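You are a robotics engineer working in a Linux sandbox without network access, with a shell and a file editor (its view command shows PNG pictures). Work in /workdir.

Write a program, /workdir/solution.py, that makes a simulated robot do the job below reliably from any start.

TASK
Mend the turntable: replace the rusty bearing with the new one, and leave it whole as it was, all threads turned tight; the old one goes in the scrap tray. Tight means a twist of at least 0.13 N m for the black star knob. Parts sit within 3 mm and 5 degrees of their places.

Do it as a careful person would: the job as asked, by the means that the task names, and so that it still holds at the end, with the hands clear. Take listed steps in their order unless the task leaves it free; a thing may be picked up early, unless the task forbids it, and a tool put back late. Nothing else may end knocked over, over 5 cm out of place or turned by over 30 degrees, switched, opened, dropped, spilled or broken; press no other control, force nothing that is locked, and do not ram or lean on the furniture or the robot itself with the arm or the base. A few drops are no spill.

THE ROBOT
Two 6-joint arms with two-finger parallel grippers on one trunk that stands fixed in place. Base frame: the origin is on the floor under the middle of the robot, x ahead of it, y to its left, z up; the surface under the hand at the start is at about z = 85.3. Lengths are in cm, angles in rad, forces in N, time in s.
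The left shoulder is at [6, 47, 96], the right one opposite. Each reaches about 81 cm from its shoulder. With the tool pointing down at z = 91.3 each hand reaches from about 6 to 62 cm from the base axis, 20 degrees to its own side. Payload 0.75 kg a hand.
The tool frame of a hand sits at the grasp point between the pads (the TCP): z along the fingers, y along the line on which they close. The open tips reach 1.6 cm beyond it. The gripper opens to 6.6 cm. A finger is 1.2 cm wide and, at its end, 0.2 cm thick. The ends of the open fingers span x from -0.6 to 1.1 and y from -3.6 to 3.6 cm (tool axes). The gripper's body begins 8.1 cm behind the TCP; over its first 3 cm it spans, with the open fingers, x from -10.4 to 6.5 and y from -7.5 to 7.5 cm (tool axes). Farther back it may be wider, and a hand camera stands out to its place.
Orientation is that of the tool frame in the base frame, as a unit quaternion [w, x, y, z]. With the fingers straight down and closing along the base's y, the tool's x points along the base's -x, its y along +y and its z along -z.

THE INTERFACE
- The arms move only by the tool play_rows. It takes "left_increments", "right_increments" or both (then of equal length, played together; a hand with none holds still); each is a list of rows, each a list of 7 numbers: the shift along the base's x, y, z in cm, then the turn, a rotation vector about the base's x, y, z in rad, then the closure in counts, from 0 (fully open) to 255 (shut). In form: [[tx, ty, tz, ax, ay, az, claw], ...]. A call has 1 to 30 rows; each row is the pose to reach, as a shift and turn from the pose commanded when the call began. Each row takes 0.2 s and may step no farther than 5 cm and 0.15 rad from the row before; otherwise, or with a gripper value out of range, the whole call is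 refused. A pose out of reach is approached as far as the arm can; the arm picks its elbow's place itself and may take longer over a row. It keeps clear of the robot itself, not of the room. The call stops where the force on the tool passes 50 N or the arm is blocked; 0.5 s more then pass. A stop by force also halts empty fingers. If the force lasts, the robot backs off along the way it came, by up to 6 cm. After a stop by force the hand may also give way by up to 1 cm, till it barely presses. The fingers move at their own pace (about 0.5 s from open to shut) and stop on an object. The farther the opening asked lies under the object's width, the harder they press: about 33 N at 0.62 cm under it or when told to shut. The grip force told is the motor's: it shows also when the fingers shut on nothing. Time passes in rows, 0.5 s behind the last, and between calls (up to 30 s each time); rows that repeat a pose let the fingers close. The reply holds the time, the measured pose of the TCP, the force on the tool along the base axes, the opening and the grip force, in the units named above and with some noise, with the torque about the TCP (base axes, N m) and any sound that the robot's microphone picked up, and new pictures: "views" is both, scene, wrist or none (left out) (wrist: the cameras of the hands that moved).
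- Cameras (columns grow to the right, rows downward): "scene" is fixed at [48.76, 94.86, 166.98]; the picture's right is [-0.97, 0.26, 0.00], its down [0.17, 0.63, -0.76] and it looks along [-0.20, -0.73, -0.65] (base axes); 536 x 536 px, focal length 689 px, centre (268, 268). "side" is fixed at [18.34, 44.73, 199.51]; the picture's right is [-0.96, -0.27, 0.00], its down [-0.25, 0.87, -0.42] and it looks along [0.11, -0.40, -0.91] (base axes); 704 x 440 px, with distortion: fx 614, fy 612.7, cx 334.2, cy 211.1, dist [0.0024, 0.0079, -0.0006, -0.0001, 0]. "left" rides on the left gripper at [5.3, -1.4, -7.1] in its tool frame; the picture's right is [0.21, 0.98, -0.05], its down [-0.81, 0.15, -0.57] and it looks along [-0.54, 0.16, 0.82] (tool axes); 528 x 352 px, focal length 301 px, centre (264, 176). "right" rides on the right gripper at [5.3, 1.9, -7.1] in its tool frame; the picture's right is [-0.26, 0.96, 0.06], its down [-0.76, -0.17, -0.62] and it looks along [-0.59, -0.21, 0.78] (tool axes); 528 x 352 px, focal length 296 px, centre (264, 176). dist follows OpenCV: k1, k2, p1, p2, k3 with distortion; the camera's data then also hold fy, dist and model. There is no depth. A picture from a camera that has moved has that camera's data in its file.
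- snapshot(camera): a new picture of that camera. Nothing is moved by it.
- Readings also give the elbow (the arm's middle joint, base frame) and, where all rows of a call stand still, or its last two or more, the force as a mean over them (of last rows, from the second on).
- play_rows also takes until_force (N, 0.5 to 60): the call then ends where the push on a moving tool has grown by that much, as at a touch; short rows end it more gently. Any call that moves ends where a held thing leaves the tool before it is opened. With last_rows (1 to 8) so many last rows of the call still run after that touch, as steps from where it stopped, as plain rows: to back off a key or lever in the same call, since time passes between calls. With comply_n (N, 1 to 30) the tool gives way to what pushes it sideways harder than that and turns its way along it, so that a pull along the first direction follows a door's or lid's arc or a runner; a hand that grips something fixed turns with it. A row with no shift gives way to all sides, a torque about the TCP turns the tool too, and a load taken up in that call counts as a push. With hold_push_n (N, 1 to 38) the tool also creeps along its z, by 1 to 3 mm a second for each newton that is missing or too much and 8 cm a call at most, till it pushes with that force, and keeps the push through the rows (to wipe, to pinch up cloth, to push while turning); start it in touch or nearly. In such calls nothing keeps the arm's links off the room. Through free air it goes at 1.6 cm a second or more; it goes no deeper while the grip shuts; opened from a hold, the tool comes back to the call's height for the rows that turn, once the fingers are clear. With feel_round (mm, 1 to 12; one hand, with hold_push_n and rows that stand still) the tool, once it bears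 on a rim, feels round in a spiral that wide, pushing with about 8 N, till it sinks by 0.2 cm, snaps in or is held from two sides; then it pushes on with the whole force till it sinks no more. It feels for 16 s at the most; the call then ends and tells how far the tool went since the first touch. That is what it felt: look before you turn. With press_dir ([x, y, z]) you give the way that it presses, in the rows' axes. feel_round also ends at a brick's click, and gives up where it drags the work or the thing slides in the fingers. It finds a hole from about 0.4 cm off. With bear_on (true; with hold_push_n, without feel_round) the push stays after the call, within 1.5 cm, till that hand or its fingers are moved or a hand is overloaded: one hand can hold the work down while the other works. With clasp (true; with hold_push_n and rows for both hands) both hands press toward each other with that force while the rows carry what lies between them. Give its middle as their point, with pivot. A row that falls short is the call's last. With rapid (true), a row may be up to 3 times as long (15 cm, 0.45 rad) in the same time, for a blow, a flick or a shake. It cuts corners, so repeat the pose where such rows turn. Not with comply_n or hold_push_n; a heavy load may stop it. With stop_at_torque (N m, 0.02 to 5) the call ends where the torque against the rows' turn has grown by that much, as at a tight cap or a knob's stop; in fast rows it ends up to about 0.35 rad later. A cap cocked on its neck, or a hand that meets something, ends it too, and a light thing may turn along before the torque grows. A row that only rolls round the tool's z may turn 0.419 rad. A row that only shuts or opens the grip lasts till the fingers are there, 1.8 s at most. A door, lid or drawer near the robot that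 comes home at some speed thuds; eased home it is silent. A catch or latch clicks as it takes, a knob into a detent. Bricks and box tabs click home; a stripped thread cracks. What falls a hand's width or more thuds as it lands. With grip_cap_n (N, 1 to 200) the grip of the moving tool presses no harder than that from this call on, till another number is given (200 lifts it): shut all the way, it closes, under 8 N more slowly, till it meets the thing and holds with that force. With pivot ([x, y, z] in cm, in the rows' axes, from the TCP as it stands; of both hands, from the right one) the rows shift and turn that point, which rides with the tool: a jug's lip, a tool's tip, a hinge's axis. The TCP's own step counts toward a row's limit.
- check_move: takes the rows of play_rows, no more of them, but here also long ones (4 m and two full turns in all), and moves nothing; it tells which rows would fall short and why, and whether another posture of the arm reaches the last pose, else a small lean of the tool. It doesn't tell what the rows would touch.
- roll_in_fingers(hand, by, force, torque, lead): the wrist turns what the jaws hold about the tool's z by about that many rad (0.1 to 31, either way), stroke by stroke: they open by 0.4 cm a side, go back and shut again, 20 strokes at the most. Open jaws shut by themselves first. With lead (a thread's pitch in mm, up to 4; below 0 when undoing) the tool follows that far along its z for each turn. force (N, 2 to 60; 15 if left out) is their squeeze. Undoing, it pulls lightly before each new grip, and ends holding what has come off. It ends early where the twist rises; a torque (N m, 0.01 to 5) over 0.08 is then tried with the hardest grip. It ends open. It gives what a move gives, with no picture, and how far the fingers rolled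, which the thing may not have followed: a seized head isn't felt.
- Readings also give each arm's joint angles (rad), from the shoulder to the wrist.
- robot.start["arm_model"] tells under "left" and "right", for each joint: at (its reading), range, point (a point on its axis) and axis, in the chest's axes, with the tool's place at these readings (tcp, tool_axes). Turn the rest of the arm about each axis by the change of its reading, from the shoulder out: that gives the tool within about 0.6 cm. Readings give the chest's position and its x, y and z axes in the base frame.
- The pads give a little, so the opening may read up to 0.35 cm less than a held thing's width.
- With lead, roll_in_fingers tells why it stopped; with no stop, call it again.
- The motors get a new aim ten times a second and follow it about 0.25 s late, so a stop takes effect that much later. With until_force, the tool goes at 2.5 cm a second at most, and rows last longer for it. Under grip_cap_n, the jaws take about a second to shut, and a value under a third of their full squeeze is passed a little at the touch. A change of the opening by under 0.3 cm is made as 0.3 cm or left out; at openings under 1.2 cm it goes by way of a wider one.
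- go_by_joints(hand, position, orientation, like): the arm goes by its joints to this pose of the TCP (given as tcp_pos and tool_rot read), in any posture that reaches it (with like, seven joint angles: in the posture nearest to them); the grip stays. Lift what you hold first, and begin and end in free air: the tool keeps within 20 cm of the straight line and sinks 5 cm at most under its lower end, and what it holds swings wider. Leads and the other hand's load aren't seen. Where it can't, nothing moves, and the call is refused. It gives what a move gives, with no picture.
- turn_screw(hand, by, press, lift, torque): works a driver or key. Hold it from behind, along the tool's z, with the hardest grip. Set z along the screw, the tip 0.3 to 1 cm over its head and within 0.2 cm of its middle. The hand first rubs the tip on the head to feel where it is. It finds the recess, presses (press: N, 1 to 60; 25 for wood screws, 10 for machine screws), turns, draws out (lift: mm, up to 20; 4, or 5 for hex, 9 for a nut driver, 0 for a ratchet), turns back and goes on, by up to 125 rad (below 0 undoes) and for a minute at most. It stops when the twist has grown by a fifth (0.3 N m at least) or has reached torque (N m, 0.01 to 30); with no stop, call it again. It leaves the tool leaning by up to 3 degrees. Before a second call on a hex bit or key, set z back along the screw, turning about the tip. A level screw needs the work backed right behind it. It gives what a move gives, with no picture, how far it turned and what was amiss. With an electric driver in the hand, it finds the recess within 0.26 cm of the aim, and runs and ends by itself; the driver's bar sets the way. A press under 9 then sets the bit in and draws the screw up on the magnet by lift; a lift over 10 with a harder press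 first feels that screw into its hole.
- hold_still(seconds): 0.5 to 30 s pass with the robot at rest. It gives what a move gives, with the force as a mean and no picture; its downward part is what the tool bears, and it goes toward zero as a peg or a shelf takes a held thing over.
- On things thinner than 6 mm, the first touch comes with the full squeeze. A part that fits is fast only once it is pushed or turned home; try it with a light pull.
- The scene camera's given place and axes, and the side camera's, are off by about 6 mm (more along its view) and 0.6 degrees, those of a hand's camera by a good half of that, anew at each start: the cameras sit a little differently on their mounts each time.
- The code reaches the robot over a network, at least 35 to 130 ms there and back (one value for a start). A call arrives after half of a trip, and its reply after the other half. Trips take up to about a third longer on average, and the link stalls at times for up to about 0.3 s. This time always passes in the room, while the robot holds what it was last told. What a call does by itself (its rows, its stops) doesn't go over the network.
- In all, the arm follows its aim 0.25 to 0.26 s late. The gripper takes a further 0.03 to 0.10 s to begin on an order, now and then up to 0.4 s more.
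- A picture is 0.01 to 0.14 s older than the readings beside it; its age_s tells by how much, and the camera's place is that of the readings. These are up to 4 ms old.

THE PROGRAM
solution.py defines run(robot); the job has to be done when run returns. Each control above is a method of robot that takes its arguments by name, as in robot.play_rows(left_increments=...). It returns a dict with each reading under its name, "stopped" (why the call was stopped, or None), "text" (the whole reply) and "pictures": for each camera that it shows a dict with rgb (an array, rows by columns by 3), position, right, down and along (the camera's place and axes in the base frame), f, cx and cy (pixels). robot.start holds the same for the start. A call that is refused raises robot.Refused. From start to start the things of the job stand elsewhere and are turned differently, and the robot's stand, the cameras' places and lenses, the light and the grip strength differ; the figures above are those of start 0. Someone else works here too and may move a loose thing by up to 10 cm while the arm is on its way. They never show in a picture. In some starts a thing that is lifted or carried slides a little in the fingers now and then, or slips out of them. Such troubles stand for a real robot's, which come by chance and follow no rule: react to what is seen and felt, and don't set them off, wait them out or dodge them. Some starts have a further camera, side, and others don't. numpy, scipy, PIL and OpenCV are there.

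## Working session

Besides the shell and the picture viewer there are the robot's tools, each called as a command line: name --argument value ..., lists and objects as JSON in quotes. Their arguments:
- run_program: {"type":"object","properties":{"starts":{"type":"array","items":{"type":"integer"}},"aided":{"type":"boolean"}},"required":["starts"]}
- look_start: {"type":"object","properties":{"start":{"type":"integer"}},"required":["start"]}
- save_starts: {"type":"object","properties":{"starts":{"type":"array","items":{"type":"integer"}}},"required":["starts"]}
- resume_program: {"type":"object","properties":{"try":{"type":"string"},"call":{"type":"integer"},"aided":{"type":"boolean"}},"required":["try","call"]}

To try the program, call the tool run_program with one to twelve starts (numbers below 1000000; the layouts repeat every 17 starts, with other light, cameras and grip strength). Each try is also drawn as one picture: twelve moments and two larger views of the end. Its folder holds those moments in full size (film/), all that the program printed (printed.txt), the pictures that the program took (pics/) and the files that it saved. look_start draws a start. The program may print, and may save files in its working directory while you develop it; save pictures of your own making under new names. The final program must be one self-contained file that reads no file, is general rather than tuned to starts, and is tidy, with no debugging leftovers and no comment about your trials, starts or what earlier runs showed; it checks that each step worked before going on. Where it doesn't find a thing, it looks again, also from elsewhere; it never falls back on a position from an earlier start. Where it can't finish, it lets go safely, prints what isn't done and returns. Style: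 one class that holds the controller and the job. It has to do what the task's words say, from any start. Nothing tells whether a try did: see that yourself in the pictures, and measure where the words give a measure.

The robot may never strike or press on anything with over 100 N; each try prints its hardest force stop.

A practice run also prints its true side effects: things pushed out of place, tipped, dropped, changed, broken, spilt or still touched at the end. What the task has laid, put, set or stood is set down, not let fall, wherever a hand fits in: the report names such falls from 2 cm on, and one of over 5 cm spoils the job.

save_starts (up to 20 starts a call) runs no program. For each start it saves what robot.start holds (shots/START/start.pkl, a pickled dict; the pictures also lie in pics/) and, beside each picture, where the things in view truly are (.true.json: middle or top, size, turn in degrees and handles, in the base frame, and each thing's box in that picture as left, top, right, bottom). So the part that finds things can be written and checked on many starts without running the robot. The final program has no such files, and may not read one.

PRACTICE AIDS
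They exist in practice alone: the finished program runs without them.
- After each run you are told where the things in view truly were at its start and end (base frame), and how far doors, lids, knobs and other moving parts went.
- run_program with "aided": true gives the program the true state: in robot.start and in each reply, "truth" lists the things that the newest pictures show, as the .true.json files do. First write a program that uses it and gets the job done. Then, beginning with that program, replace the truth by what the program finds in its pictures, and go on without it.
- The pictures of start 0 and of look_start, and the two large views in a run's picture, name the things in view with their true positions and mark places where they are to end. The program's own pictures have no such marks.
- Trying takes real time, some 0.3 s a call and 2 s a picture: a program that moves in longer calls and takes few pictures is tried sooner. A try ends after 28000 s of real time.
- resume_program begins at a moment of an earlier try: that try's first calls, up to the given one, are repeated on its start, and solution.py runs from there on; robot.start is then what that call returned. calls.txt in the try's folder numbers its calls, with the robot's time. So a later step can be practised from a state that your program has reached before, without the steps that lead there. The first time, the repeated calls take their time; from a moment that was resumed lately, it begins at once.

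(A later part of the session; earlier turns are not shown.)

run_program --starts '[100,101,102,103,104,105,106,107,108,109,110,111]'

```text
start 100: the program ran to its end; ended at 1049 s after 586 calls; force stops 0; side effects: none; picture: runs/030_start100/film.png
truly, at the start (base frame, cm): turntable base middle [45.5, 7.1, 92.3], turned -88.0 degrees; new bearing middle [42.4, 25.5, 86.7], turned -79.0 degrees; aluminium turntable disc middle [45.5, 7.1, 92.9], turned -88.0 degrees; centring cone middle [45.5, 7.1, 95.1], turned -88.0 degrees; brass collar middle [45.5, 7.1, 96.8], turned -88.0 degrees; black star knob middle [45.5, 7.1, 98.9], turned -88.0 degrees; scrap top [40.7, -9.1, 86.3], turned -110.0 degrees; scrap tray middle [40.7, -9.1, 87.3], turned -110.0 degrees
truly, at the end (base frame, cm): turntable base middle [45.5, 7.4, 92.3], turned -88.0 degrees; new bearing middle [45.5, 7.4, 89.5], turned -89.0 degrees; copper earth ring middle [45.5, 7.4, 91.0], turned -88.0 degrees; aluminium turntable disc middle [45.5, 7.4, 92.9], turned -90.0 degrees; centring cone middle [45.5, 7.4, 95.1], turned -90.0 degrees; brass collar middle [45.5, 7.4, 96.8], turned -89.0 degrees; black star knob middle [45.5, 7.4, 98.9], turned -88.0 degrees; rusty bearing middle [40.9, -9.0, 87.1], turned -156.0 degrees; scrap top [40.7, -9.1, 86.3], turned -110.0 degrees; scrap tray middle [40.7, -9.1, 87.3], turned -110.0 degrees; first bench drawer middle [45.0, 31.9, 72.0], slid to 0.0 (shut 0.0, open 36.0); rusty pry bar middle [72.0, 49.2, 90.5], turned -68.0 degrees; blue leg of the angle gauge middle [73.7, -39.7, 87.1], turned to 0.0 degrees (shut 0.0, open 180.0); angle gauge middle [73.4, -39.7, 86.9], turned -82.0 degrees; chipping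 hammer middle [73.4, -52.9, 87.3], turned 0.0 degrees; second bench drawer middle [46.4, -17.5, 72.0], slid to 0.0 (shut 0.0, open 36.0)
truly, parts that move: first bench drawer slides from 0 (shut) to 360 (open) mm: 0 at the start, 0 to 0 on the way, 0 at the end; second bench drawer slides from 0 (shut) to 360 (open) mm: 0 at the start, 0 to 0 on the way, 0 at the end; blue leg of the angle gauge turns from 0 (shut) to 180 (open) degrees: 0 at the start, 0 to 0 on the way, 0 at the end
The turntable is mended and the rusty bearing is in the scrap tray.

start 101: the program ran to its end; ended at 1055 s after 621 calls; force stops 0; side effects: none; picture: runs/030_start101/film.png
truly, at the start (base frame, cm): turntable base middle [38.9, 15.0, 92.6], turned -93.0 degrees; new bearing middle [34.9, 31.1, 86.4], turned 51.0 degrees; aluminium turntable disc middle [38.9, 15.0, 93.2], turned -93.0 degrees; centring cone middle [38.9, 15.0, 95.7], turned -93.0 degrees; brass collar middle [38.9, 15.0, 97.6], turned -93.0 degrees; black star knob middle [38.9, 15.0, 100.1], turned -62.0 degrees; scrap top [38.7, -18.1, 86.0], turned -72.0 degrees; tacked tee joint middle [38.2, -67.4, 90.2], turned -85.0 degrees; steel welding plate middle [38.8, -76.1, 86.7], turned -93.0 degrees; chipping hammer middle [62.4, -46.9, 86.9], turned -5.0 degrees; scrap tray middle [38.7, -18.1, 86.9], turned -72.0 degrees; blue leg of the angle gauge middle [59.8, -37.3, 86.8], turned to 0.0 degrees (shut 0.0, open 180.0); angle gauge middle [59.6, -37.3, 86.6], turned -90.0 degrees; pen cap middle [66.3, 23.4, 89.8], turned 84.0 degrees
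truly, at the end (base frame, cm): turntable base middle [39.4, 14.9, 92.6], turned -99.0 degrees; new bearing middle [39.4, 14.9, 89.6], turned 31.0 degrees; copper earth ring middle [39.4, 14.9, 91.1], turned -89.0 degrees; aluminium turntable disc middle [39.4, 14.9, 93.2], turned -89.0 degrees; centring cone middle [39.4, 14.9, 95.7], turned -89.0 degrees; brass collar middle [39.4, 14.9, 97.6], turned -89.0 degrees; black star knob middle [39.4, 14.9, 99.9], turned 9.0 degrees; rusty bearing middle [39.1, -17.9, 86.8], turned -146.0 degrees; scrap top [38.7, -18.1, 86.0], turned -72.0 degrees; scrap tray middle [38.7, -18.1, 86.9], turned -72.0 degrees; blue leg of the angle gauge middle [59.8, -37.3, 86.8], turned to 0.0 degrees (shut 0.0, open 180.0); angle gauge middle [59.6, -37.3, 86.6], turned -90.0 degrees; chipping hammer middle [62.4, -46.9, 86.9], turned -5.0 degrees; pen cap middle [66.3, 23.4, 89.8], turned 84.0 degrees; rusty pry bar middle [68.3, 55.1, 90.0], turned -73.0 degrees; first bench drawer middle [40.2, 39.8, 71.6], slid to 0.0 (shut 0.0, open 36.0)
truly, parts that move: blue leg of the angle gauge turns from 0 (shut) to 180 (open) degrees: 0 at the start, 0 to 0 on the way, 0 at the end; second bench drawer slides from 0 (shut) to 360 (open) mm: 0 at the start, 0 to 0 on the way, 0 at the end; first bench drawer slides from 0 (shut) to 360 (open) mm: 0 at the start, 0 to 0 on the way, 0 at the end
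Trying again, as the copper ring has slipped out of the fingers.
The turntable is mended and the rusty bearing is in the scrap tray.

start 102: the program ran to its end; ended at 1076 s after 590 calls; force stops 0; side effects: none; picture: runs/030_start102/film.png
truly, at the start (base frame, cm): turntable base middle [45.3, 7.0, 92.3], turned -89.0 degrees; new bearing middle [42.5, 28.9, 86.1], turned -52.0 degrees; aluminium turntable disc middle [45.3, 7.0, 92.9], turned -89.0 degrees; centring cone middle [45.3, 7.0, 95.4], turned -89.0 degrees; brass collar middle [45.3, 7.0, 97.3], turned -89.0 degrees; black star knob middle [45.3, 7.0, 99.7], turned 1.0 degrees; scrap top [41.7, -21.0, 85.6], turned -91.0 degrees; scrap tray middle [41.7, -21.0, 86.6], turned -91.0 degrees
truly, at the end (base frame, cm): turntable base middle [45.3, 7.2, 92.3], turned -88.0 degrees; new bearing middle [45.3, 7.3, 89.2], turned -60.0 degrees; copper earth ring middle [45.4, 7.2, 90.8], turned -89.0 degrees; aluminium turntable disc middle [45.3, 7.3, 92.9], turned -90.0 degrees; centring cone middle [45.3, 7.3, 95.4], turned -89.0 degrees; brass collar middle [45.3, 7.3, 97.3], turned -89.0 degrees; black star knob middle [45.3, 7.2, 99.6], turned 25.0 degrees; rusty bearing middle [42.2, -20.7, 86.5], turned -157.0 degrees; scrap top [41.7, -21.2, 85.6], turned -91.0 degrees; scrap tray middle [41.7, -21.2, 86.6], turned -91.0 degrees; first bench drawer middle [44.9, 31.8, 71.3], slid to 0.0 (shut 0.0, open 36.0); blue leg of the angle gauge middle [72.3, -42.8, 86.6], turned to 0.0 degrees (shut 0.0, open 180.0); rusty pry bar middle [71.9, 49.0, 89.8], turned -69.0 degrees; angle gauge middle [72.1, -42.9, 86.4], turned -72.0 degrees; second bench drawer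 middle [46.0, -17.6, 71.3], slid to 0.0 (shut 0.0, open 36.0); chipping hammer middle [72.9, -53.2, 86.5], turned -1.0 degrees
truly, parts that move: first bench drawer slides from 0 (shut) to 360 (open) mm: 0 at the start, 0 to 0 on the way, 0 at the end; second bench drawer slides from 0 (shut) to 360 (open) mm: 0 at the start, 0 to 0 on the way, 0 at the end; blue leg of the angle gauge turns from 0 (shut) to 180 (open) degrees: 0 at the start, 0 to 0 on the way, 0 at the end
The turntable is mended and the rusty bearing is in the scrap tray.

start 103: the program ran to its end; ended at 1027 s after 601 calls; force stops 0; side effects: none; picture: runs/030_start103/film.png
truly, at the start (base frame, cm): turntable base middle [42.5, 11.1, 91.3], turned -86.0 degrees; new bearing middle [36.3, 27.8, 85.8], turned 36.0 degrees; aluminium turntable disc middle [42.5, 11.1, 91.9], turned -86.0 degrees; centring cone middle [42.5, 11.1, 94.1], turned -86.0 degrees; brass collar middle [42.5, 11.1, 95.8], turned -86.0 degrees; black star knob middle [42.5, 11.1, 98.1], turned -163.0 degrees; scrap top [48.3, -13.5, 85.4], turned -100.0 degrees; scrap tray middle [48.3, -13.5, 86.3], turned -100.0 degrees; pen cap middle [68.7, 22.4, 89.5], turned 90.0 degrees; second bench drawer middle [44.3, -13.4, 71.1], slid to 0.0 (shut 0.0, open 36.0)
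truly, at the end (base frame, cm): turntable base middle [42.4, 11.3, 91.3], turned -86.0 degrees; new bearing middle [42.4, 11.4, 88.6], turned 28.0 degrees; copper earth ring middle [42.4, 11.4, 90.0], turned -87.0 degrees; aluminium turntable disc middle [42.4, 11.4, 91.9], turned -86.0 degrees; centring cone middle [42.4, 11.4, 94.1], turned -86.0 degrees; brass collar middle [42.4, 11.4, 95.8], turned -89.0 degrees; black star knob middle [42.4, 11.3, 97.9], turned -49.0 degrees; rusty bearing middle [48.7, -13.3, 86.2], turned -168.0 degrees; scrap top [48.4, -13.5, 85.4], turned -100.0 degrees; scrap tray middle [48.4, -13.5, 86.3], turned -100.0 degrees; blue leg of the angle gauge middle [65.5, -34.4, 86.2], turned to 0.0 degrees (shut 0.0, open 180.0); angle gauge middle [65.3, -34.3, 86.0], turned -110.0 degrees; chipping hammer middle [68.3, -46.3, 86.3], turned -24.0 degrees; rusty pry bar middle [67.5, 54.2, 89.6], turned -66.0 degrees; pen cap middle [68.7, 22.4, 89.5], turned 90.0 degrees; loose paper sheet middle [69.8, 46.9, 85.1], its own corners [[55.6, 58.2, 85.1], [63.9, 29.7, 85.1], [84.1, 35.5, 85.1], [75.8, 64.1, 85.2]], 100% lying open
truly, parts that move: second bench drawer slides from 0 (shut) to 360 (open) mm: 0 at the start, 0 to 0 on the way, 0 at the end; first bench drawer slides from 0 (shut) to 360 (open) mm: 0 at the start, 0 to 0 on the way, 0 at the end; blue leg of the angle gauge turns from 0 (shut) to 180 (open) degrees: 0 at the start, 0 to 0 on the way, 0 at the end
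The turntable is mended and the rusty bearing is in the scrap tray.

start 104: the program ran to its end; ended at 1141 s after 641 calls; force stops 0; side effects: none; picture: runs/030_start104/film.png
truly, at the start (base frame, cm): turntable base middle [46.7, 9.0, 90.5], turned -83.0 degrees; new bearing middle [42.0, 25.3, 85.0], turned -46.0 degrees; aluminium turntable disc middle [46.7, 9.0, 91.1], turned -83.0 degrees; centring cone middle [46.7, 9.0, 93.3], turned -83.0 degrees; brass collar middle [46.7, 9.0, 94.9], turned -83.0 degrees; black star knob middle [46.7, 9.0, 96.9], turned -83.0 degrees; scrap top [48.8, -13.5, 84.7], turned -73.0 degrees; scrap tray middle [48.8, -13.5, 85.7], turned -73.0 degrees; first bench drawer middle [38.6, 33.0, 70.3], slid to 5.52 (shut 0.0, open 36.0)
truly, at the end (base frame, cm): turntable base middle [46.1, 9.6, 90.5], turned -83.0 degrees; new bearing middle [46.1, 9.6, 87.8], turned -57.0 degrees; copper earth ring middle [46.1, 9.6, 89.2], turned -86.0 degrees; aluminium turntable disc middle [46.1, 9.6, 91.1], turned -87.0 degrees; centring cone middle [46.1, 9.6, 93.3], turned -87.0 degrees; brass collar middle [46.1, 9.6, 94.9], turned -87.0 degrees; black star knob middle [46.1, 9.6, 96.9], turned -82.0 degrees; rusty bearing middle [49.0, -13.3, 85.4], turned -137.0 degrees; scrap top [48.8, -13.5, 84.7], turned -73.0 degrees; scrap tray middle [48.8, -13.5, 85.7], turned -73.0 degrees; first bench drawer middle [38.6, 33.0, 70.3], slid to 5.52 (shut 0.0, open 36.0); blue leg of the angle gauge middle [69.3, -37.0, 85.6], turned to 0.0 degrees (shut 0.0, open 180.0); angle gauge middle [69.0, -37.0, 85.4], turned -88.0 degrees; rusty pry bar middle [69.5, 53.2, 88.8], turned -63.0 degrees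; pen cap middle [72.5, 21.6, 88.6], turned 93.0 degrees; loose paper sheet middle [72.2, 46.1, 84.3], its own corners [[57.4, 56.7, 84.3], [67.1, 28.6, 84.4], [87.0, 35.5, 84.3], [77.3, 63.5, 84.4]], 100% lying open
truly, parts that move: first bench drawer slides from 0 (shut) to 360 (open) mm: 55.2 at the start, 55.2 to 55.2 on the way, 55.2 at the end; second bench drawer slides from 0 (shut) to 360 (open) mm: 0 at the start, 0 to 0 on the way, 0 at the end; blue leg of the angle gauge turns from 0 (shut) to 180 (open) degrees: 0 at the start, 0 to 0 on the way, 0 at the end
The turntable is mended and the rusty bearing is in the scrap tray.

start 105: the program ran to its end; ended at 1113 s after 619 calls; force stops 0; side effects: none; picture: runs/030_start105/film.png
truly, at the start (base frame, cm): turntable base middle [47.2, 8.6, 91.4], turned -86.0 degrees; new bearing middle [38.9, 27.2, 85.4], turned 140.0 degrees; aluminium turntable disc middle [47.2, 8.6, 92.1], turned -86.0 degrees; centring cone middle [47.2, 8.6, 94.5], turned -86.0 degrees; brass collar middle [47.2, 8.6, 96.3], turned -86.0 degrees; black star knob middle [47.2, 8.6, 98.5], turned -86.0 degrees; scrap top [52.0, -17.9, 85.0], turned -69.0 degrees; scrap tray middle [52.0, -17.9, 85.9], turned -69.0 degrees
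truly, at the end (base frame, cm): turntable base middle [47.4, 8.7, 91.4], turned -86.0 degrees; new bearing middle [47.4, 8.7, 88.5], turned 125.0 degrees; copper earth ring middle [47.5, 8.7, 90.0], turned -86.0 degrees; aluminium turntable disc middle [47.5, 8.7, 92.1], turned -85.0 degrees; centring cone middle [47.4, 8.7, 94.5], turned -86.0 degrees; brass collar middle [47.4, 8.7, 96.3], turned -86.0 degrees; black star knob middle [47.4, 8.7, 98.5], turned -42.0 degrees; rusty bearing middle [52.5, -17.9, 85.8], turned -126.0 degrees; scrap top [52.1, -17.8, 85.0], turned -69.0 degrees; scrap tray middle [52.1, -17.8, 85.9], turned -69.0 degrees; rusty pry bar middle [71.9, 51.8, 89.1], turned -66.0 degrees; blue leg of the angle gauge middle [74.0, -37.1, 85.8], turned to 0.0 degrees (shut 0.0, open 180.0); angle gauge middle [73.8, -37.1, 85.6], turned -86.0 degrees; pen cap middle [73.6, 20.2, 89.0], turned 92.0 degrees; loose paper sheet middle [74.3, 44.6, 84.6], its own corners [[60.0, 55.8, 84.6], [68.4, 27.4, 84.7], [88.6, 33.3, 84.6], [80.2, 61.8, 84.7]], 100% lying open
truly, parts that move: first bench drawer slides from 0 (shut) to 360 (open) mm: 0 at the start, 0 to 0 on the way, 0 at the end; second bench drawer slides from 0 (shut) to 360 (open) mm: 0 at the start, 0 to 0 on the way, 0 at the end; blue leg of the angle gauge turns from 0 (shut) to 180 (open) degrees: 0 at the start, 0 to 0 on the way, 0 at the end
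The turntable is mended and the rusty bearing is in the scrap tray.

start 106: the program ran to its end; ended at 1202 s after 724 calls; force stops 0; side effects: none; picture: runs/030_start106/film.png
truly, at the start (base frame, cm): turntable base middle [37.8, 13.5, 92.0], turned -92.0 degrees; new bearing middle [33.5, 31.5, 85.7], turned 91.0 degrees; aluminium turntable disc middle [37.8, 13.5, 92.6], turned -92.0 degrees; centring cone middle [37.8, 13.5, 95.1], turned -92.0 degrees; brass collar middle [37.8, 13.5, 97.0], turned -92.0 degrees; black star knob middle [37.8, 13.5, 99.3], turned -92.0 degrees; scrap top [34.4, -3.1, 85.3], turned -79.0 degrees; tacked tee joint middle [38.1, -69.7, 89.2], turned -84.0 degrees; pen cap middle [65.0, 22.3, 89.3], turned 85.0 degrees; scrap tray middle [34.4, -3.1, 86.2], turned -79.0 degrees; chipping hammer middle [62.0, -48.0, 86.2], turned -4.0 degrees; steel welding plate middle [38.8, -77.5, 86.0], turned -92.0 degrees; first bench drawer middle [38.7, 38.3, 70.9], slid to 0.0 (shut 0.0, open 36.0); blue leg of the angle gauge middle [60.3, -32.6, 86.1], turned to 0.0 degrees (shut 0.0, open 180.0)
truly, at the end (base frame, cm): turntable base middle [37.8, 14.1, 92.0], turned -89.0 degrees; new bearing middle [37.7, 14.2, 88.9], turned 81.0 degrees; copper earth ring middle [37.8, 14.2, 90.5], turned -91.0 degrees; aluminium turntable disc middle [37.8, 14.1, 92.6], turned -90.0 degrees; centring cone middle [37.8, 14.1, 95.1], turned -91.0 degrees; brass collar middle [37.8, 14.1, 97.0], turned -91.0 degrees; black star knob middle [37.8, 14.1, 99.3], turned -36.0 degrees; rusty bearing middle [35.0, -2.7, 86.1], turned 154.0 degrees; scrap top [34.4, -3.1, 85.3], turned -79.0 degrees; blue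 leg of the angle gauge middle [60.3, -32.6, 86.1], turned to 0.0 degrees (shut 0.0, open 180.0); angle gauge middle [60.1, -32.5, 85.9], turned -109.0 degrees; chipping hammer middle [62.0, -48.0, 86.2], turned -4.0 degrees; rusty pry bar middle [66.7, 54.0, 89.4], turned -72.0 degrees; pen cap middle [65.0, 22.3, 89.3], turned 85.0 degrees; steel rule middle [60.3, -17.8, 84.9], turned -178.0 degrees; first bench drawer middle [38.7, 38.3, 70.9], slid to 0.0 (shut 0.0, open 36.0)
truly, parts that move: first bench drawer slides from 0 (shut) to 360 (open) mm: 0 at the start, 0 to 0 on the way, 0 at the end; blue leg of the angle gauge turns from 0 (shut) to 180 (open) degrees: 0 at the start, 0 to 0 on the way, 0 at the end; second bench drawer slides from 0 (shut) to 360 (open) mm: 0 at the start, 0 to 0 on the way, 0 at the end
Trying again, as the rusty bearing has slid in the fingers.
Trying again, as the new bearing is not where it was.
Trying again, as the new bearing is not where it was.
The turntable is mended and the rusty bearing is in the scrap tray.

start 107: the program ran to its end; ended at 1059 s after 635 calls; force stops 0; side effects: none; picture: runs/030_start107/film.png
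truly, at the start (base frame, cm): turntable base middle [46.6, 7.1, 90.7], turned -89.0 degrees; new bearing middle [43.2, 22.7, 84.8], turned 153.0 degrees; aluminium turntable disc middle [46.6, 7.1, 91.3], turned -89.0 degrees; centring cone middle [46.6, 7.1, 93.7], turned -89.0 degrees; brass collar middle [46.6, 7.1, 95.5], turned -89.0 degrees; black star knob middle [46.6, 7.1, 97.6], turned -89.0 degrees; scrap top [40.7, -14.2, 84.4], turned -98.0 degrees; scrap tray middle [40.7, -14.2, 85.4], turned -98.0 degrees
truly, at the end (base frame, cm): turntable base middle [46.8, 7.4, 90.7], turned -86.0 degrees; new bearing middle [46.8, 7.4, 87.8], turned 150.0 degrees; copper earth ring middle [46.8, 7.3, 89.3], turned -90.0 degrees; aluminium turntable disc middle [46.8, 7.3, 91.3], turned -90.0 degrees; centring cone middle [46.8, 7.4, 93.7], turned -90.0 degrees; brass collar middle [46.8, 7.4, 95.5], turned -90.0 degrees; black star knob middle [46.8, 7.4, 97.6], turned -1.0 degrees; rusty bearing middle [41.1, -14.1, 85.2], turned -164.0 degrees; scrap top [40.7, -14.1, 84.4], turned -98.0 degrees; scrap tray middle [40.7, -14.1, 85.4], turned -98.0 degrees; blue leg of the angle gauge middle [68.4, -41.9, 85.2], turned to 0.0 degrees (shut 0.0, open 180.0); angle gauge middle [68.2, -41.8, 85.0], turned -92.0 degrees; rusty pry bar middle [73.4, 49.0, 88.5], turned -69.0 degrees; steel rule middle [72.1, -23.1, 84.1], turned -176.0 degrees; loose paper sheet middle [75.4, 41.6, 84.1], its own corners [[61.7, 53.6, 84.1], [68.7, 24.7, 84.1], [89.1, 29.6, 84.1], [82.1, 58.5, 84.1]], 100% lying open; chipping hammer middle [74.0, -53.2, 85.3], turned -1.0 degrees
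truly, parts that move: first bench drawer slides from 0 (shut) to 360 (open) mm: 0 at the start, 0 to 0 on the way, 0 at the end; second bench drawer slides from 0 (shut) to 360 (open) mm: 0 at the start, 0 to 0 on the way, 0 at the end; blue leg of the angle gauge turns from 0 (shut) to 180 (open) degrees: 0 at the start, 0 to 0 on the way, 0 at the end
Trying again, as the new bearing is not where it was.
Trying again, as the new bearing has slid in the fingers.
Trying again, as the copper ring did not go onto the spindle.
The turntable is mended and the rusty bearing is in the scrap tray.

start 108: the program ran to its end; ended at 1026 s after 602 calls; force stops 0; side effects: none; picture: runs/030_start108/film.png
truly, at the start (base frame, cm): turntable base middle [40.5, 10.3, 91.4], turned -91.0 degrees; new bearing middle [33.8, 36.9, 85.5], turned 160.0 degrees; aluminium turntable disc middle [40.5, 10.3, 92.0], turned -91.0 degrees; centring cone middle [40.5, 10.3, 94.4], turned -91.0 degrees; brass collar middle [40.5, 10.3, 96.2], turned -91.0 degrees; black star knob middle [40.5, 10.3, 98.5], turned 79.0 degrees; scrap top [36.6, -15.1, 85.1], turned -63.0 degrees; scrap tray middle [36.6, -15.1, 86.0], turned -63.0 degrees; pen cap middle [67.5, 19.5, 89.0], turned 87.0 degrees; second bench drawer middle [35.5, -14.2, 70.7], slid to 4.62 (shut 0.0, open 36.0)
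truly, at the end (base frame, cm): turntable base middle [40.7, 10.6, 91.4], turned -91.0 degrees; aluminium turntable disc middle [40.7, 10.6, 92.0], turned -90.0 degrees; centring cone middle [40.7, 10.6, 94.4], turned -91.0 degrees; brass collar middle [40.7, 10.6, 96.2], turned -91.0 degrees; black star knob middle [40.7, 10.6, 98.3], turned 78.0 degrees; rusty bearing middle [37.2, -14.8, 85.9], turned -141.0 degrees; scrap top [36.9, -15.1, 85.1], turned -63.0 degrees; scrap tray middle [36.9, -15.1, 86.0], turned -63.0 degrees; blue leg of the angle gauge middle [63.1, -41.0, 85.9], turned to 0.0 degrees (shut 0.0, open 180.0); angle gauge middle [62.9, -41.1, 85.7], turned -59.0 degrees; steel rule middle [63.0, -26.4, 84.7], turned -168.0 degrees; first bench drawer middle [37.4, 35.2, 70.7], slid to 3.85 (shut 0.0, open 36.0); rusty pry bar middle [69.0, 51.1, 89.1], turned -71.0 degrees; pen cap middle [67.5, 19.5, 89.0], turned 87.0 degrees; chipping hammer middle [68.4, -52.9, 85.9], turned 9.0 degrees; tacked tee joint middle [41.7, -72.5, 88.9], turned -83.0 degrees
truly, parts that move: second bench drawer slides from 0 (shut) to 360 (open) mm: 46.2 at the start, 46.2 to 46.2 on the way, 46.2 at the end; first bench drawer slides from 0 (shut) to 360 (open) mm: 38.5 at the start, 38.5 to 38.5 on the way, 38.5 at the end; blue leg of the angle gauge turns from 0 (shut) to 180 (open) degrees: 0 at the start, 0 to 0 on the way, 0 at the end
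Trying again, as the new bearing is not where it was.
Trying again, as the cone has slipped out of the fingers.
The turntable is mended and the rusty bearing is in the scrap tray.

start 109: the program ran to its end; ended at 1266 s after 705 calls; force stops 0; side effects: none; picture: runs/030_start109/film.png
truly, at the start (base frame, cm): turntable base middle [45.4, 13.5, 91.7], turned -95.0 degrees; new bearing middle [42.1, 36.7, 85.8], turned 1.0 degrees; aluminium turntable disc middle [45.4, 13.5, 92.3], turned -95.0 degrees; centring cone middle [45.4, 13.5, 94.7], turned -95.0 degrees; brass collar middle [45.4, 13.5, 96.5], turned -95.0 degrees; black star knob middle [45.4, 13.5, 98.8], turned 147.0 degrees; scrap top [40.0, -7.4, 85.4], turned -90.0 degrees; scrap tray middle [40.0, -7.4, 86.3], turned -90.0 degrees; second bench drawer middle [38.3, -10.6, 71.1], slid to 5.07 (shut 0.0, open 36.0)
truly, at the end (base frame, cm): turntable base middle [45.8, 14.0, 91.7], turned -90.0 degrees; new bearing middle [45.8, 14.0, 88.8], turned -24.0 degrees; aluminium turntable disc middle [45.8, 14.0, 92.3], turned -95.0 degrees; centring cone middle [45.8, 14.0, 94.7], turned -94.0 degrees; brass collar middle [45.8, 14.0, 96.5], turned -96.0 degrees; black star knob middle [45.8, 14.0, 98.7], turned -6.0 degrees; rusty bearing middle [40.3, -7.2, 86.2], turned 180.0 degrees; blue leg of the angle gauge middle [66.5, -37.8, 86.3], turned to 0.0 degrees (shut 0.0, open 180.0); angle gauge middle [66.2, -37.8, 86.1], turned -81.0 degrees; scrap tray middle [40.0, -7.2, 86.3], turned -90.0 degrees; chipping hammer middle [68.2, -47.9, 86.2], turned -1.0 degrees; tacked tee joint middle [40.8, -69.7, 89.7], turned -87.0 degrees; first bench drawer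 middle [47.9, 38.2, 71.1], slid to 0.0 (shut 0.0, open 36.0); pen cap middle [73.3, 20.7, 89.3], turned 83.0 degrees; third bench drawer middle [38.8, -60.2, 71.1], slid to 0.0 (shut 0.0, open 36.0); wire brush middle [78.0, -29.8, 86.8], turned 166.0 degrees
truly, parts that move: second bench drawer slides from 0 (shut) to 360 (open) mm: 50.7 at the start, 50.7 to 50.7 on the way, 50.7 at the end; first bench drawer slides from 0 (shut) to 360 (open) mm: 0 at the start, 0 to 0 on the way, 0 at the end; blue leg of the angle gauge turns from 0 (shut) to 180 (open) degrees: 0 at the start, 0 to 0 on the way, 0 at the end; third bench drawer slides from 0 (shut) to 360 (open) mm: 0 at the start, 0 to 0 on the way, 0 at the end
Trying again, as the rusty bearing is not where it was.
The turntable is mended and the rusty bearing is in the scrap tray.

start 110: the program ran to its end; ended at 1004 s after 583 calls; force stops 0; side effects: none; picture: runs/030_start110/film.png
truly, at the start (base frame, cm): turntable base middle [47.3, 8.8, 90.9], turned -88.0 degrees; new bearing middle [41.3, 25.9, 85.1], turned -45.0 degrees; aluminium turntable disc middle [47.3, 8.8, 91.4], turned -88.0 degrees; centring cone middle [47.3, 8.8, 93.8], turned -88.0 degrees; brass collar middle [47.3, 8.8, 95.6], turned -88.0 degrees; black star knob middle [47.3, 8.8, 97.7], turned -88.0 degrees; scrap top [41.3, -10.0, 84.7], turned -88.0 degrees; scrap tray middle [41.3, -10.0, 85.7], turned -88.0 degrees
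truly, at the end (base frame, cm): turntable base middle [47.6, 8.9, 90.9], turned -88.0 degrees; new bearing middle [47.6, 8.9, 88.0], turned -59.0 degrees; copper earth ring middle [47.6, 8.9, 89.5], turned -90.0 degrees; aluminium turntable disc middle [47.6, 8.9, 91.4], turned -88.0 degrees; centring cone middle [47.6, 8.9, 93.8], turned -89.0 degrees; brass collar middle [47.6, 8.9, 95.6], turned -89.0 degrees; black star knob middle [47.6, 8.9, 97.7], turned -39.0 degrees; rusty bearing middle [41.6, -9.7, 85.5], turned -157.0 degrees; scrap top [41.3, -10.0, 84.7], turned -88.0 degrees; scrap tray middle [41.3, -10.0, 85.7], turned -88.0 degrees; blue leg of the angle gauge middle [69.5, -35.9, 85.5], turned to 0.0 degrees (shut 0.0, open 180.0); first bench drawer middle [46.6, 33.6, 70.4], slid to 0.0 (shut 0.0, open 36.0); angle gauge middle [69.3, -35.9, 85.3], turned -95.0 degrees; rusty pry bar middle [73.4, 51.2, 88.8], turned -68.0 degrees; pen cap middle [73.9, 19.5, 88.6], turned 90.0 degrees; loose paper sheet middle [75.6, 43.8, 84.4], its own corners [[61.7, 55.6, 84.4], [69.2, 26.8, 84.4], [89.5, 32.1, 84.3], [82.0, 60.9, 84.4]], 100% lying open
truly, parts that move: first bench drawer slides from 0 (shut) to 360 (open) mm: 0 at the start, 0 to 0 on the way, 0 at the end; second bench drawer slides from 0 (shut) to 360 (open) mm: 0 at the start, 0 to 0 on the way, 0 at the end; blue leg of the angle gauge turns from 0 (shut) to 180 (open) degrees: 0 at the start, 0 to 0 on the way, 0 at the end
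Trying again, as the new bearing has slid in the fingers.
The turntable is mended and the rusty bearing is in the scrap tray.

start 111: the program ran to its end; ended at 1098 s after 643 calls; force stops 0; side effects: none; picture: runs/030_start111/film.png
truly, at the start (base frame, cm): turntable base middle [43.7, 6.0, 91.8], turned -94.0 degrees; new bearing middle [42.9, 19.2, 85.6], turned -100.0 degrees; aluminium turntable disc middle [43.7, 6.0, 92.4], turned -94.0 degrees; centring cone middle [43.7, 6.0, 95.0], turned -94.0 degrees; brass collar middle [43.7, 6.0, 96.9], turned -94.0 degrees; black star knob middle [43.7, 6.0, 99.3], turned -64.0 degrees; scrap top [36.9, -19.8, 85.1], turned -91.0 degrees; scrap tray middle [36.9, -19.8, 86.1], turned -91.0 degrees
truly, at the end (base frame, cm): turntable base middle [44.2, 6.0, 91.8], turned -94.0 degrees; new bearing middle [44.1, 6.0, 88.7], turned -111.0 degrees; copper earth ring middle [44.2, 6.0, 90.3], turned -94.0 degrees; aluminium turntable disc middle [44.2, 6.0, 92.4], turned -94.0 degrees; centring cone middle [44.2, 6.0, 95.0], turned -94.0 degrees; brass collar middle [44.2, 6.0, 96.9], turned -94.0 degrees; black star knob middle [44.2, 6.0, 99.2], turned 140.0 degrees; rusty bearing middle [37.3, -19.7, 86.0], turned -163.0 degrees; scrap top [36.9, -19.8, 85.1], turned -91.0 degrees; scrap tray middle [36.9, -19.8, 86.1], turned -91.0 degrees; blue leg of the angle gauge middle [63.4, -47.1, 86.0], turned to 0.0 degrees (shut 0.0, open 180.0); angle gauge middle [63.2, -47.1, 85.8], turned -83.0 degrees; first bench drawer middle [45.6, 30.8, 70.8], slid to 0.0 (shut 0.0, open 36.0); chipping hammer middle [65.6, -56.4, 86.0], turned -6.0 degrees; steel rule middle [67.3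, -25.5, 84.8], turned 161.0 degrees; rusty pry bar middle [74.2, 45.4, 89.2], turned -74.0 degrees
truly, parts that move: first bench drawer slides from 0 (shut) to 360 (open) mm: 0 at the start, 0 to 0 on the way, 0 at the end; second bench drawer slides from 0 (shut) to 360 (open) mm: 0 at the start, 0 to 0 on the way, 0 at the end; blue leg of the angle gauge turns from 0 (shut) to 180 (open) degrees: 0 at the start, 0 to 0 on the way, 0 at the end
The turntable is mended and the rusty bearing is in the scrap tray.
```

```bash
cd /workdir; cp solution.py /tmp/solution_030.py; ls runs/030_start100 runs/030_start100/film; tail -22 runs/030_start100/calls.txt | cut -c1-160
```

```text
runs/030_start100:
calls.txt
film
film.png
pics
printed.txt
solution.py

runs/030_start100/film:
00_0s.png
01_31s.png
02_59s.png
03_103s.png
04_177s.png
05_249s.png
06_387s.png
07_506s.png
08_595s.png
09_737s.png
10_868s.png
11_1049s.png
565 1006.3 s play_rows
566 1007.6 s play_rows
567 1007.8 s snapshot
568 1010.7 s play_rows
569 1011.7 s play_rows
570 1017.4 s play_rows
571 1018.8 s play_rows
572 1018.9 s snapshot
573 1021.8 s play_rows
574 1023.3 s play_rows
575 1029.4 s play_rows
576 1030.6 s play_rows
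577 1031.7 s play_rows
578 1033.0 s play_rows
579 1036.1 s play_rows
580 1037.9 s play_rows
581 1039.3 s play_rows
582 1041.1 s play_rows
583 1041.3 s snapshot
584 1041.4 s snapshot
585 1045.4 s play_rows
586 1049.0 s play_rows
```

```bash
cd /workdir && python3 - <<'E'
import cv2,glob,numpy as np,os
ims=[]
for d in sorted(glob.glob('runs/030*')):
    F=sorted(glob.glob(d+'/pics/*right.png'),key=lambda f:int(os.path.basename(f).split('_')[0]))
    im=cv2.resize(cv2.imread(F[-1])[::-1,::-1],(330,220));cv2.putText(im,d[-3:],(4,20),0,.7,(0,0,255),2);ims.append(im)
cv2.imwrite('v/end030.png',np.vstack([np.hstack(ims[i:i+4]) for i in (0,4,8)]))
E
cat dev/tw2.py | head -20; python3 dev/tw2.py 029 | cut -c1-150
```

```text
import sys,pickle,glob,re,numpy as np
np.set_printoptions(precision=2,suppress=True,linewidth=200)
for d in sorted(glob.glob('/workdir/runs/%s*'%sys.argv[1])):
    C={n:(k,o) for n,name,k,o in pickle.load(open(d+'/calls.pkl','rb'))}
    L=open(d+'/dbg.txt').read().split('screw_on')[-1].splitlines()
    free={0.25:[],0.6:[]};seat=[];st=False
    for l in L:
        m=re.match(r'T(\d+) knob.* tw (\S+) lag (\S+)',l)
        if not m: continue
        k,o=C[int(m[1])];v=(o['left_moment'][2],float(m[2]),-float(m[3]))
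        if o['stopped']: st=True;continue
        if st: seat.append(v)
        elif k.get('stop_at_torque'): free[0.6 if k['stop_at_torque']>.4 else .25].append(v)
    print(d[-7:],*['%d max %s mean %s'%(len(f),np.max(f,0),np.mean(f,0)[:2]) for f in free.values() if f],'| seat',*[np.array(s) for s in seat[:3]])
start64 5 max [0.16 0.16 0.  ] mean [0.12 0.12] 17 max [0.16 0.16 0.02] mean [0.11 0.11] | seat [0.94 0.94 0.06]
start65 6 max [0.08 0.08 0.01] mean [0.05 0.05] 13 max [0.09 0.09 0.02] mean [0.06 0.06] | seat [0.63 0.63 0.07]
start66 5 max [0.11 0.11 0.01] mean [0.09 0.09] 11 max [0.13 0.13 0.02] mean [0.1 0.1] | seat [0.7  0.7  0.07]
start67 6 max [0.19 0.19 0.02] mean [0.11 0.11] 15 max [0.13 0.13 0.01] mean [0.08 0.08] | seat [0.82 0.82 0.06]
start68 10 max [0.18 0.18 0.02] mean [0.15 0.15] 10 max [0.16 0.16 0.01] mean [0.12 0.12] | seat [1.17 1.17 0.05]
start69 2 max [0.2 0.2 0. ] mean [0.14 0.14] 16 max [0.11 0.11 0.01] mean [0.06 0.06] | seat [0.86 0.86 0.07]
start70 3 max [0.11 0.11 0.01] mean [0.09 0.09] 18 max [0.15 0.15 0.02] mean [0.1 0.1] | seat [0.61 0.61 0.05]
start71 | seat
start72 4 max [0.08 0.08 0.01] mean [0.05 0.05] 16 max [0.11 0.11 0.01] mean [0.08 0.08] | seat [0.72 0.72 0.06]
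start73 8 max [0.14 0.14 0.02] mean [0.11 0.11] 10 max [0.13 0.13 0.01] mean [0.09 0.09] | seat [0.88 0.88 0.05]
start74 7 max [0.1  0.1  0.01] mean [0.07 0.07] 10 max [0.11 0.11 0.01] mean [0.08 0.08] | seat [0.83 0.83 0.06]
start77 11 max [0.18 0.18 0.01] mean [0.13 0.13] 9 max [0.18 0.18 0.02] mean [0.17 0.17] | seat [1.02 1.02 0.06]
```

View /workdir/v/end030.png

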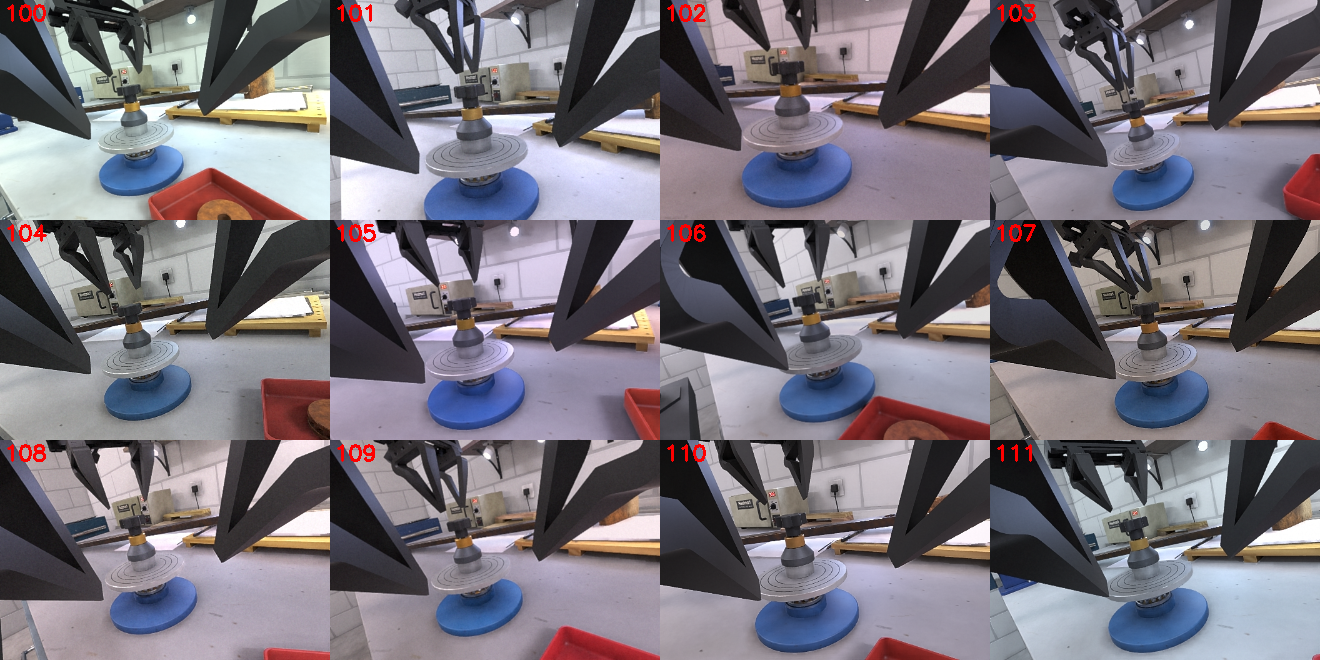

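```bash
cd /workdir && cmp solution.py runs/030_start100/solution.py && echo identical; grep -nE "truth|pickle|open\(|imwrite|Dbg|log\(|workdir|start [0-9]|runs/" solution.py; grep -n "print(" solution.py; grep -n "^class \|^import\|^from\|^def run" solution.py; awk 'length>100' solution.py | wc -l; grep -n "#" solution.py | grep -v -- "-----" | wc -l
```

```text
identical
405:        logs = np.log(cv2.GaussianBlur(view.rgb.astype(np.float32) + 8, (0, 0), 1.0))
1714:                print("Trying again, as %s." % trouble)
1729:                print("The %s hand could not be taken clear, as %s." % (hand, trouble))
1742:            print("The turntable is mended and the rusty bearing is in the scrap tray.")
1744:            print("Stopped, as %s. Not done: %s."
8:from contextlib import contextmanager, nullcontext, suppress
9:from types import SimpleNamespace as Record
11:import cv2
12:import numpy as np
13:from numpy.linalg import inv, norm
14:from scipy.spatial import ConvexHull
15:from scipy.spatial.distance import cdist
16:from scipy.spatial.transform import Rotation
118:class Trouble(Exception):
498:class TurntableRepair:
1749:def run(robot):
0
35
```

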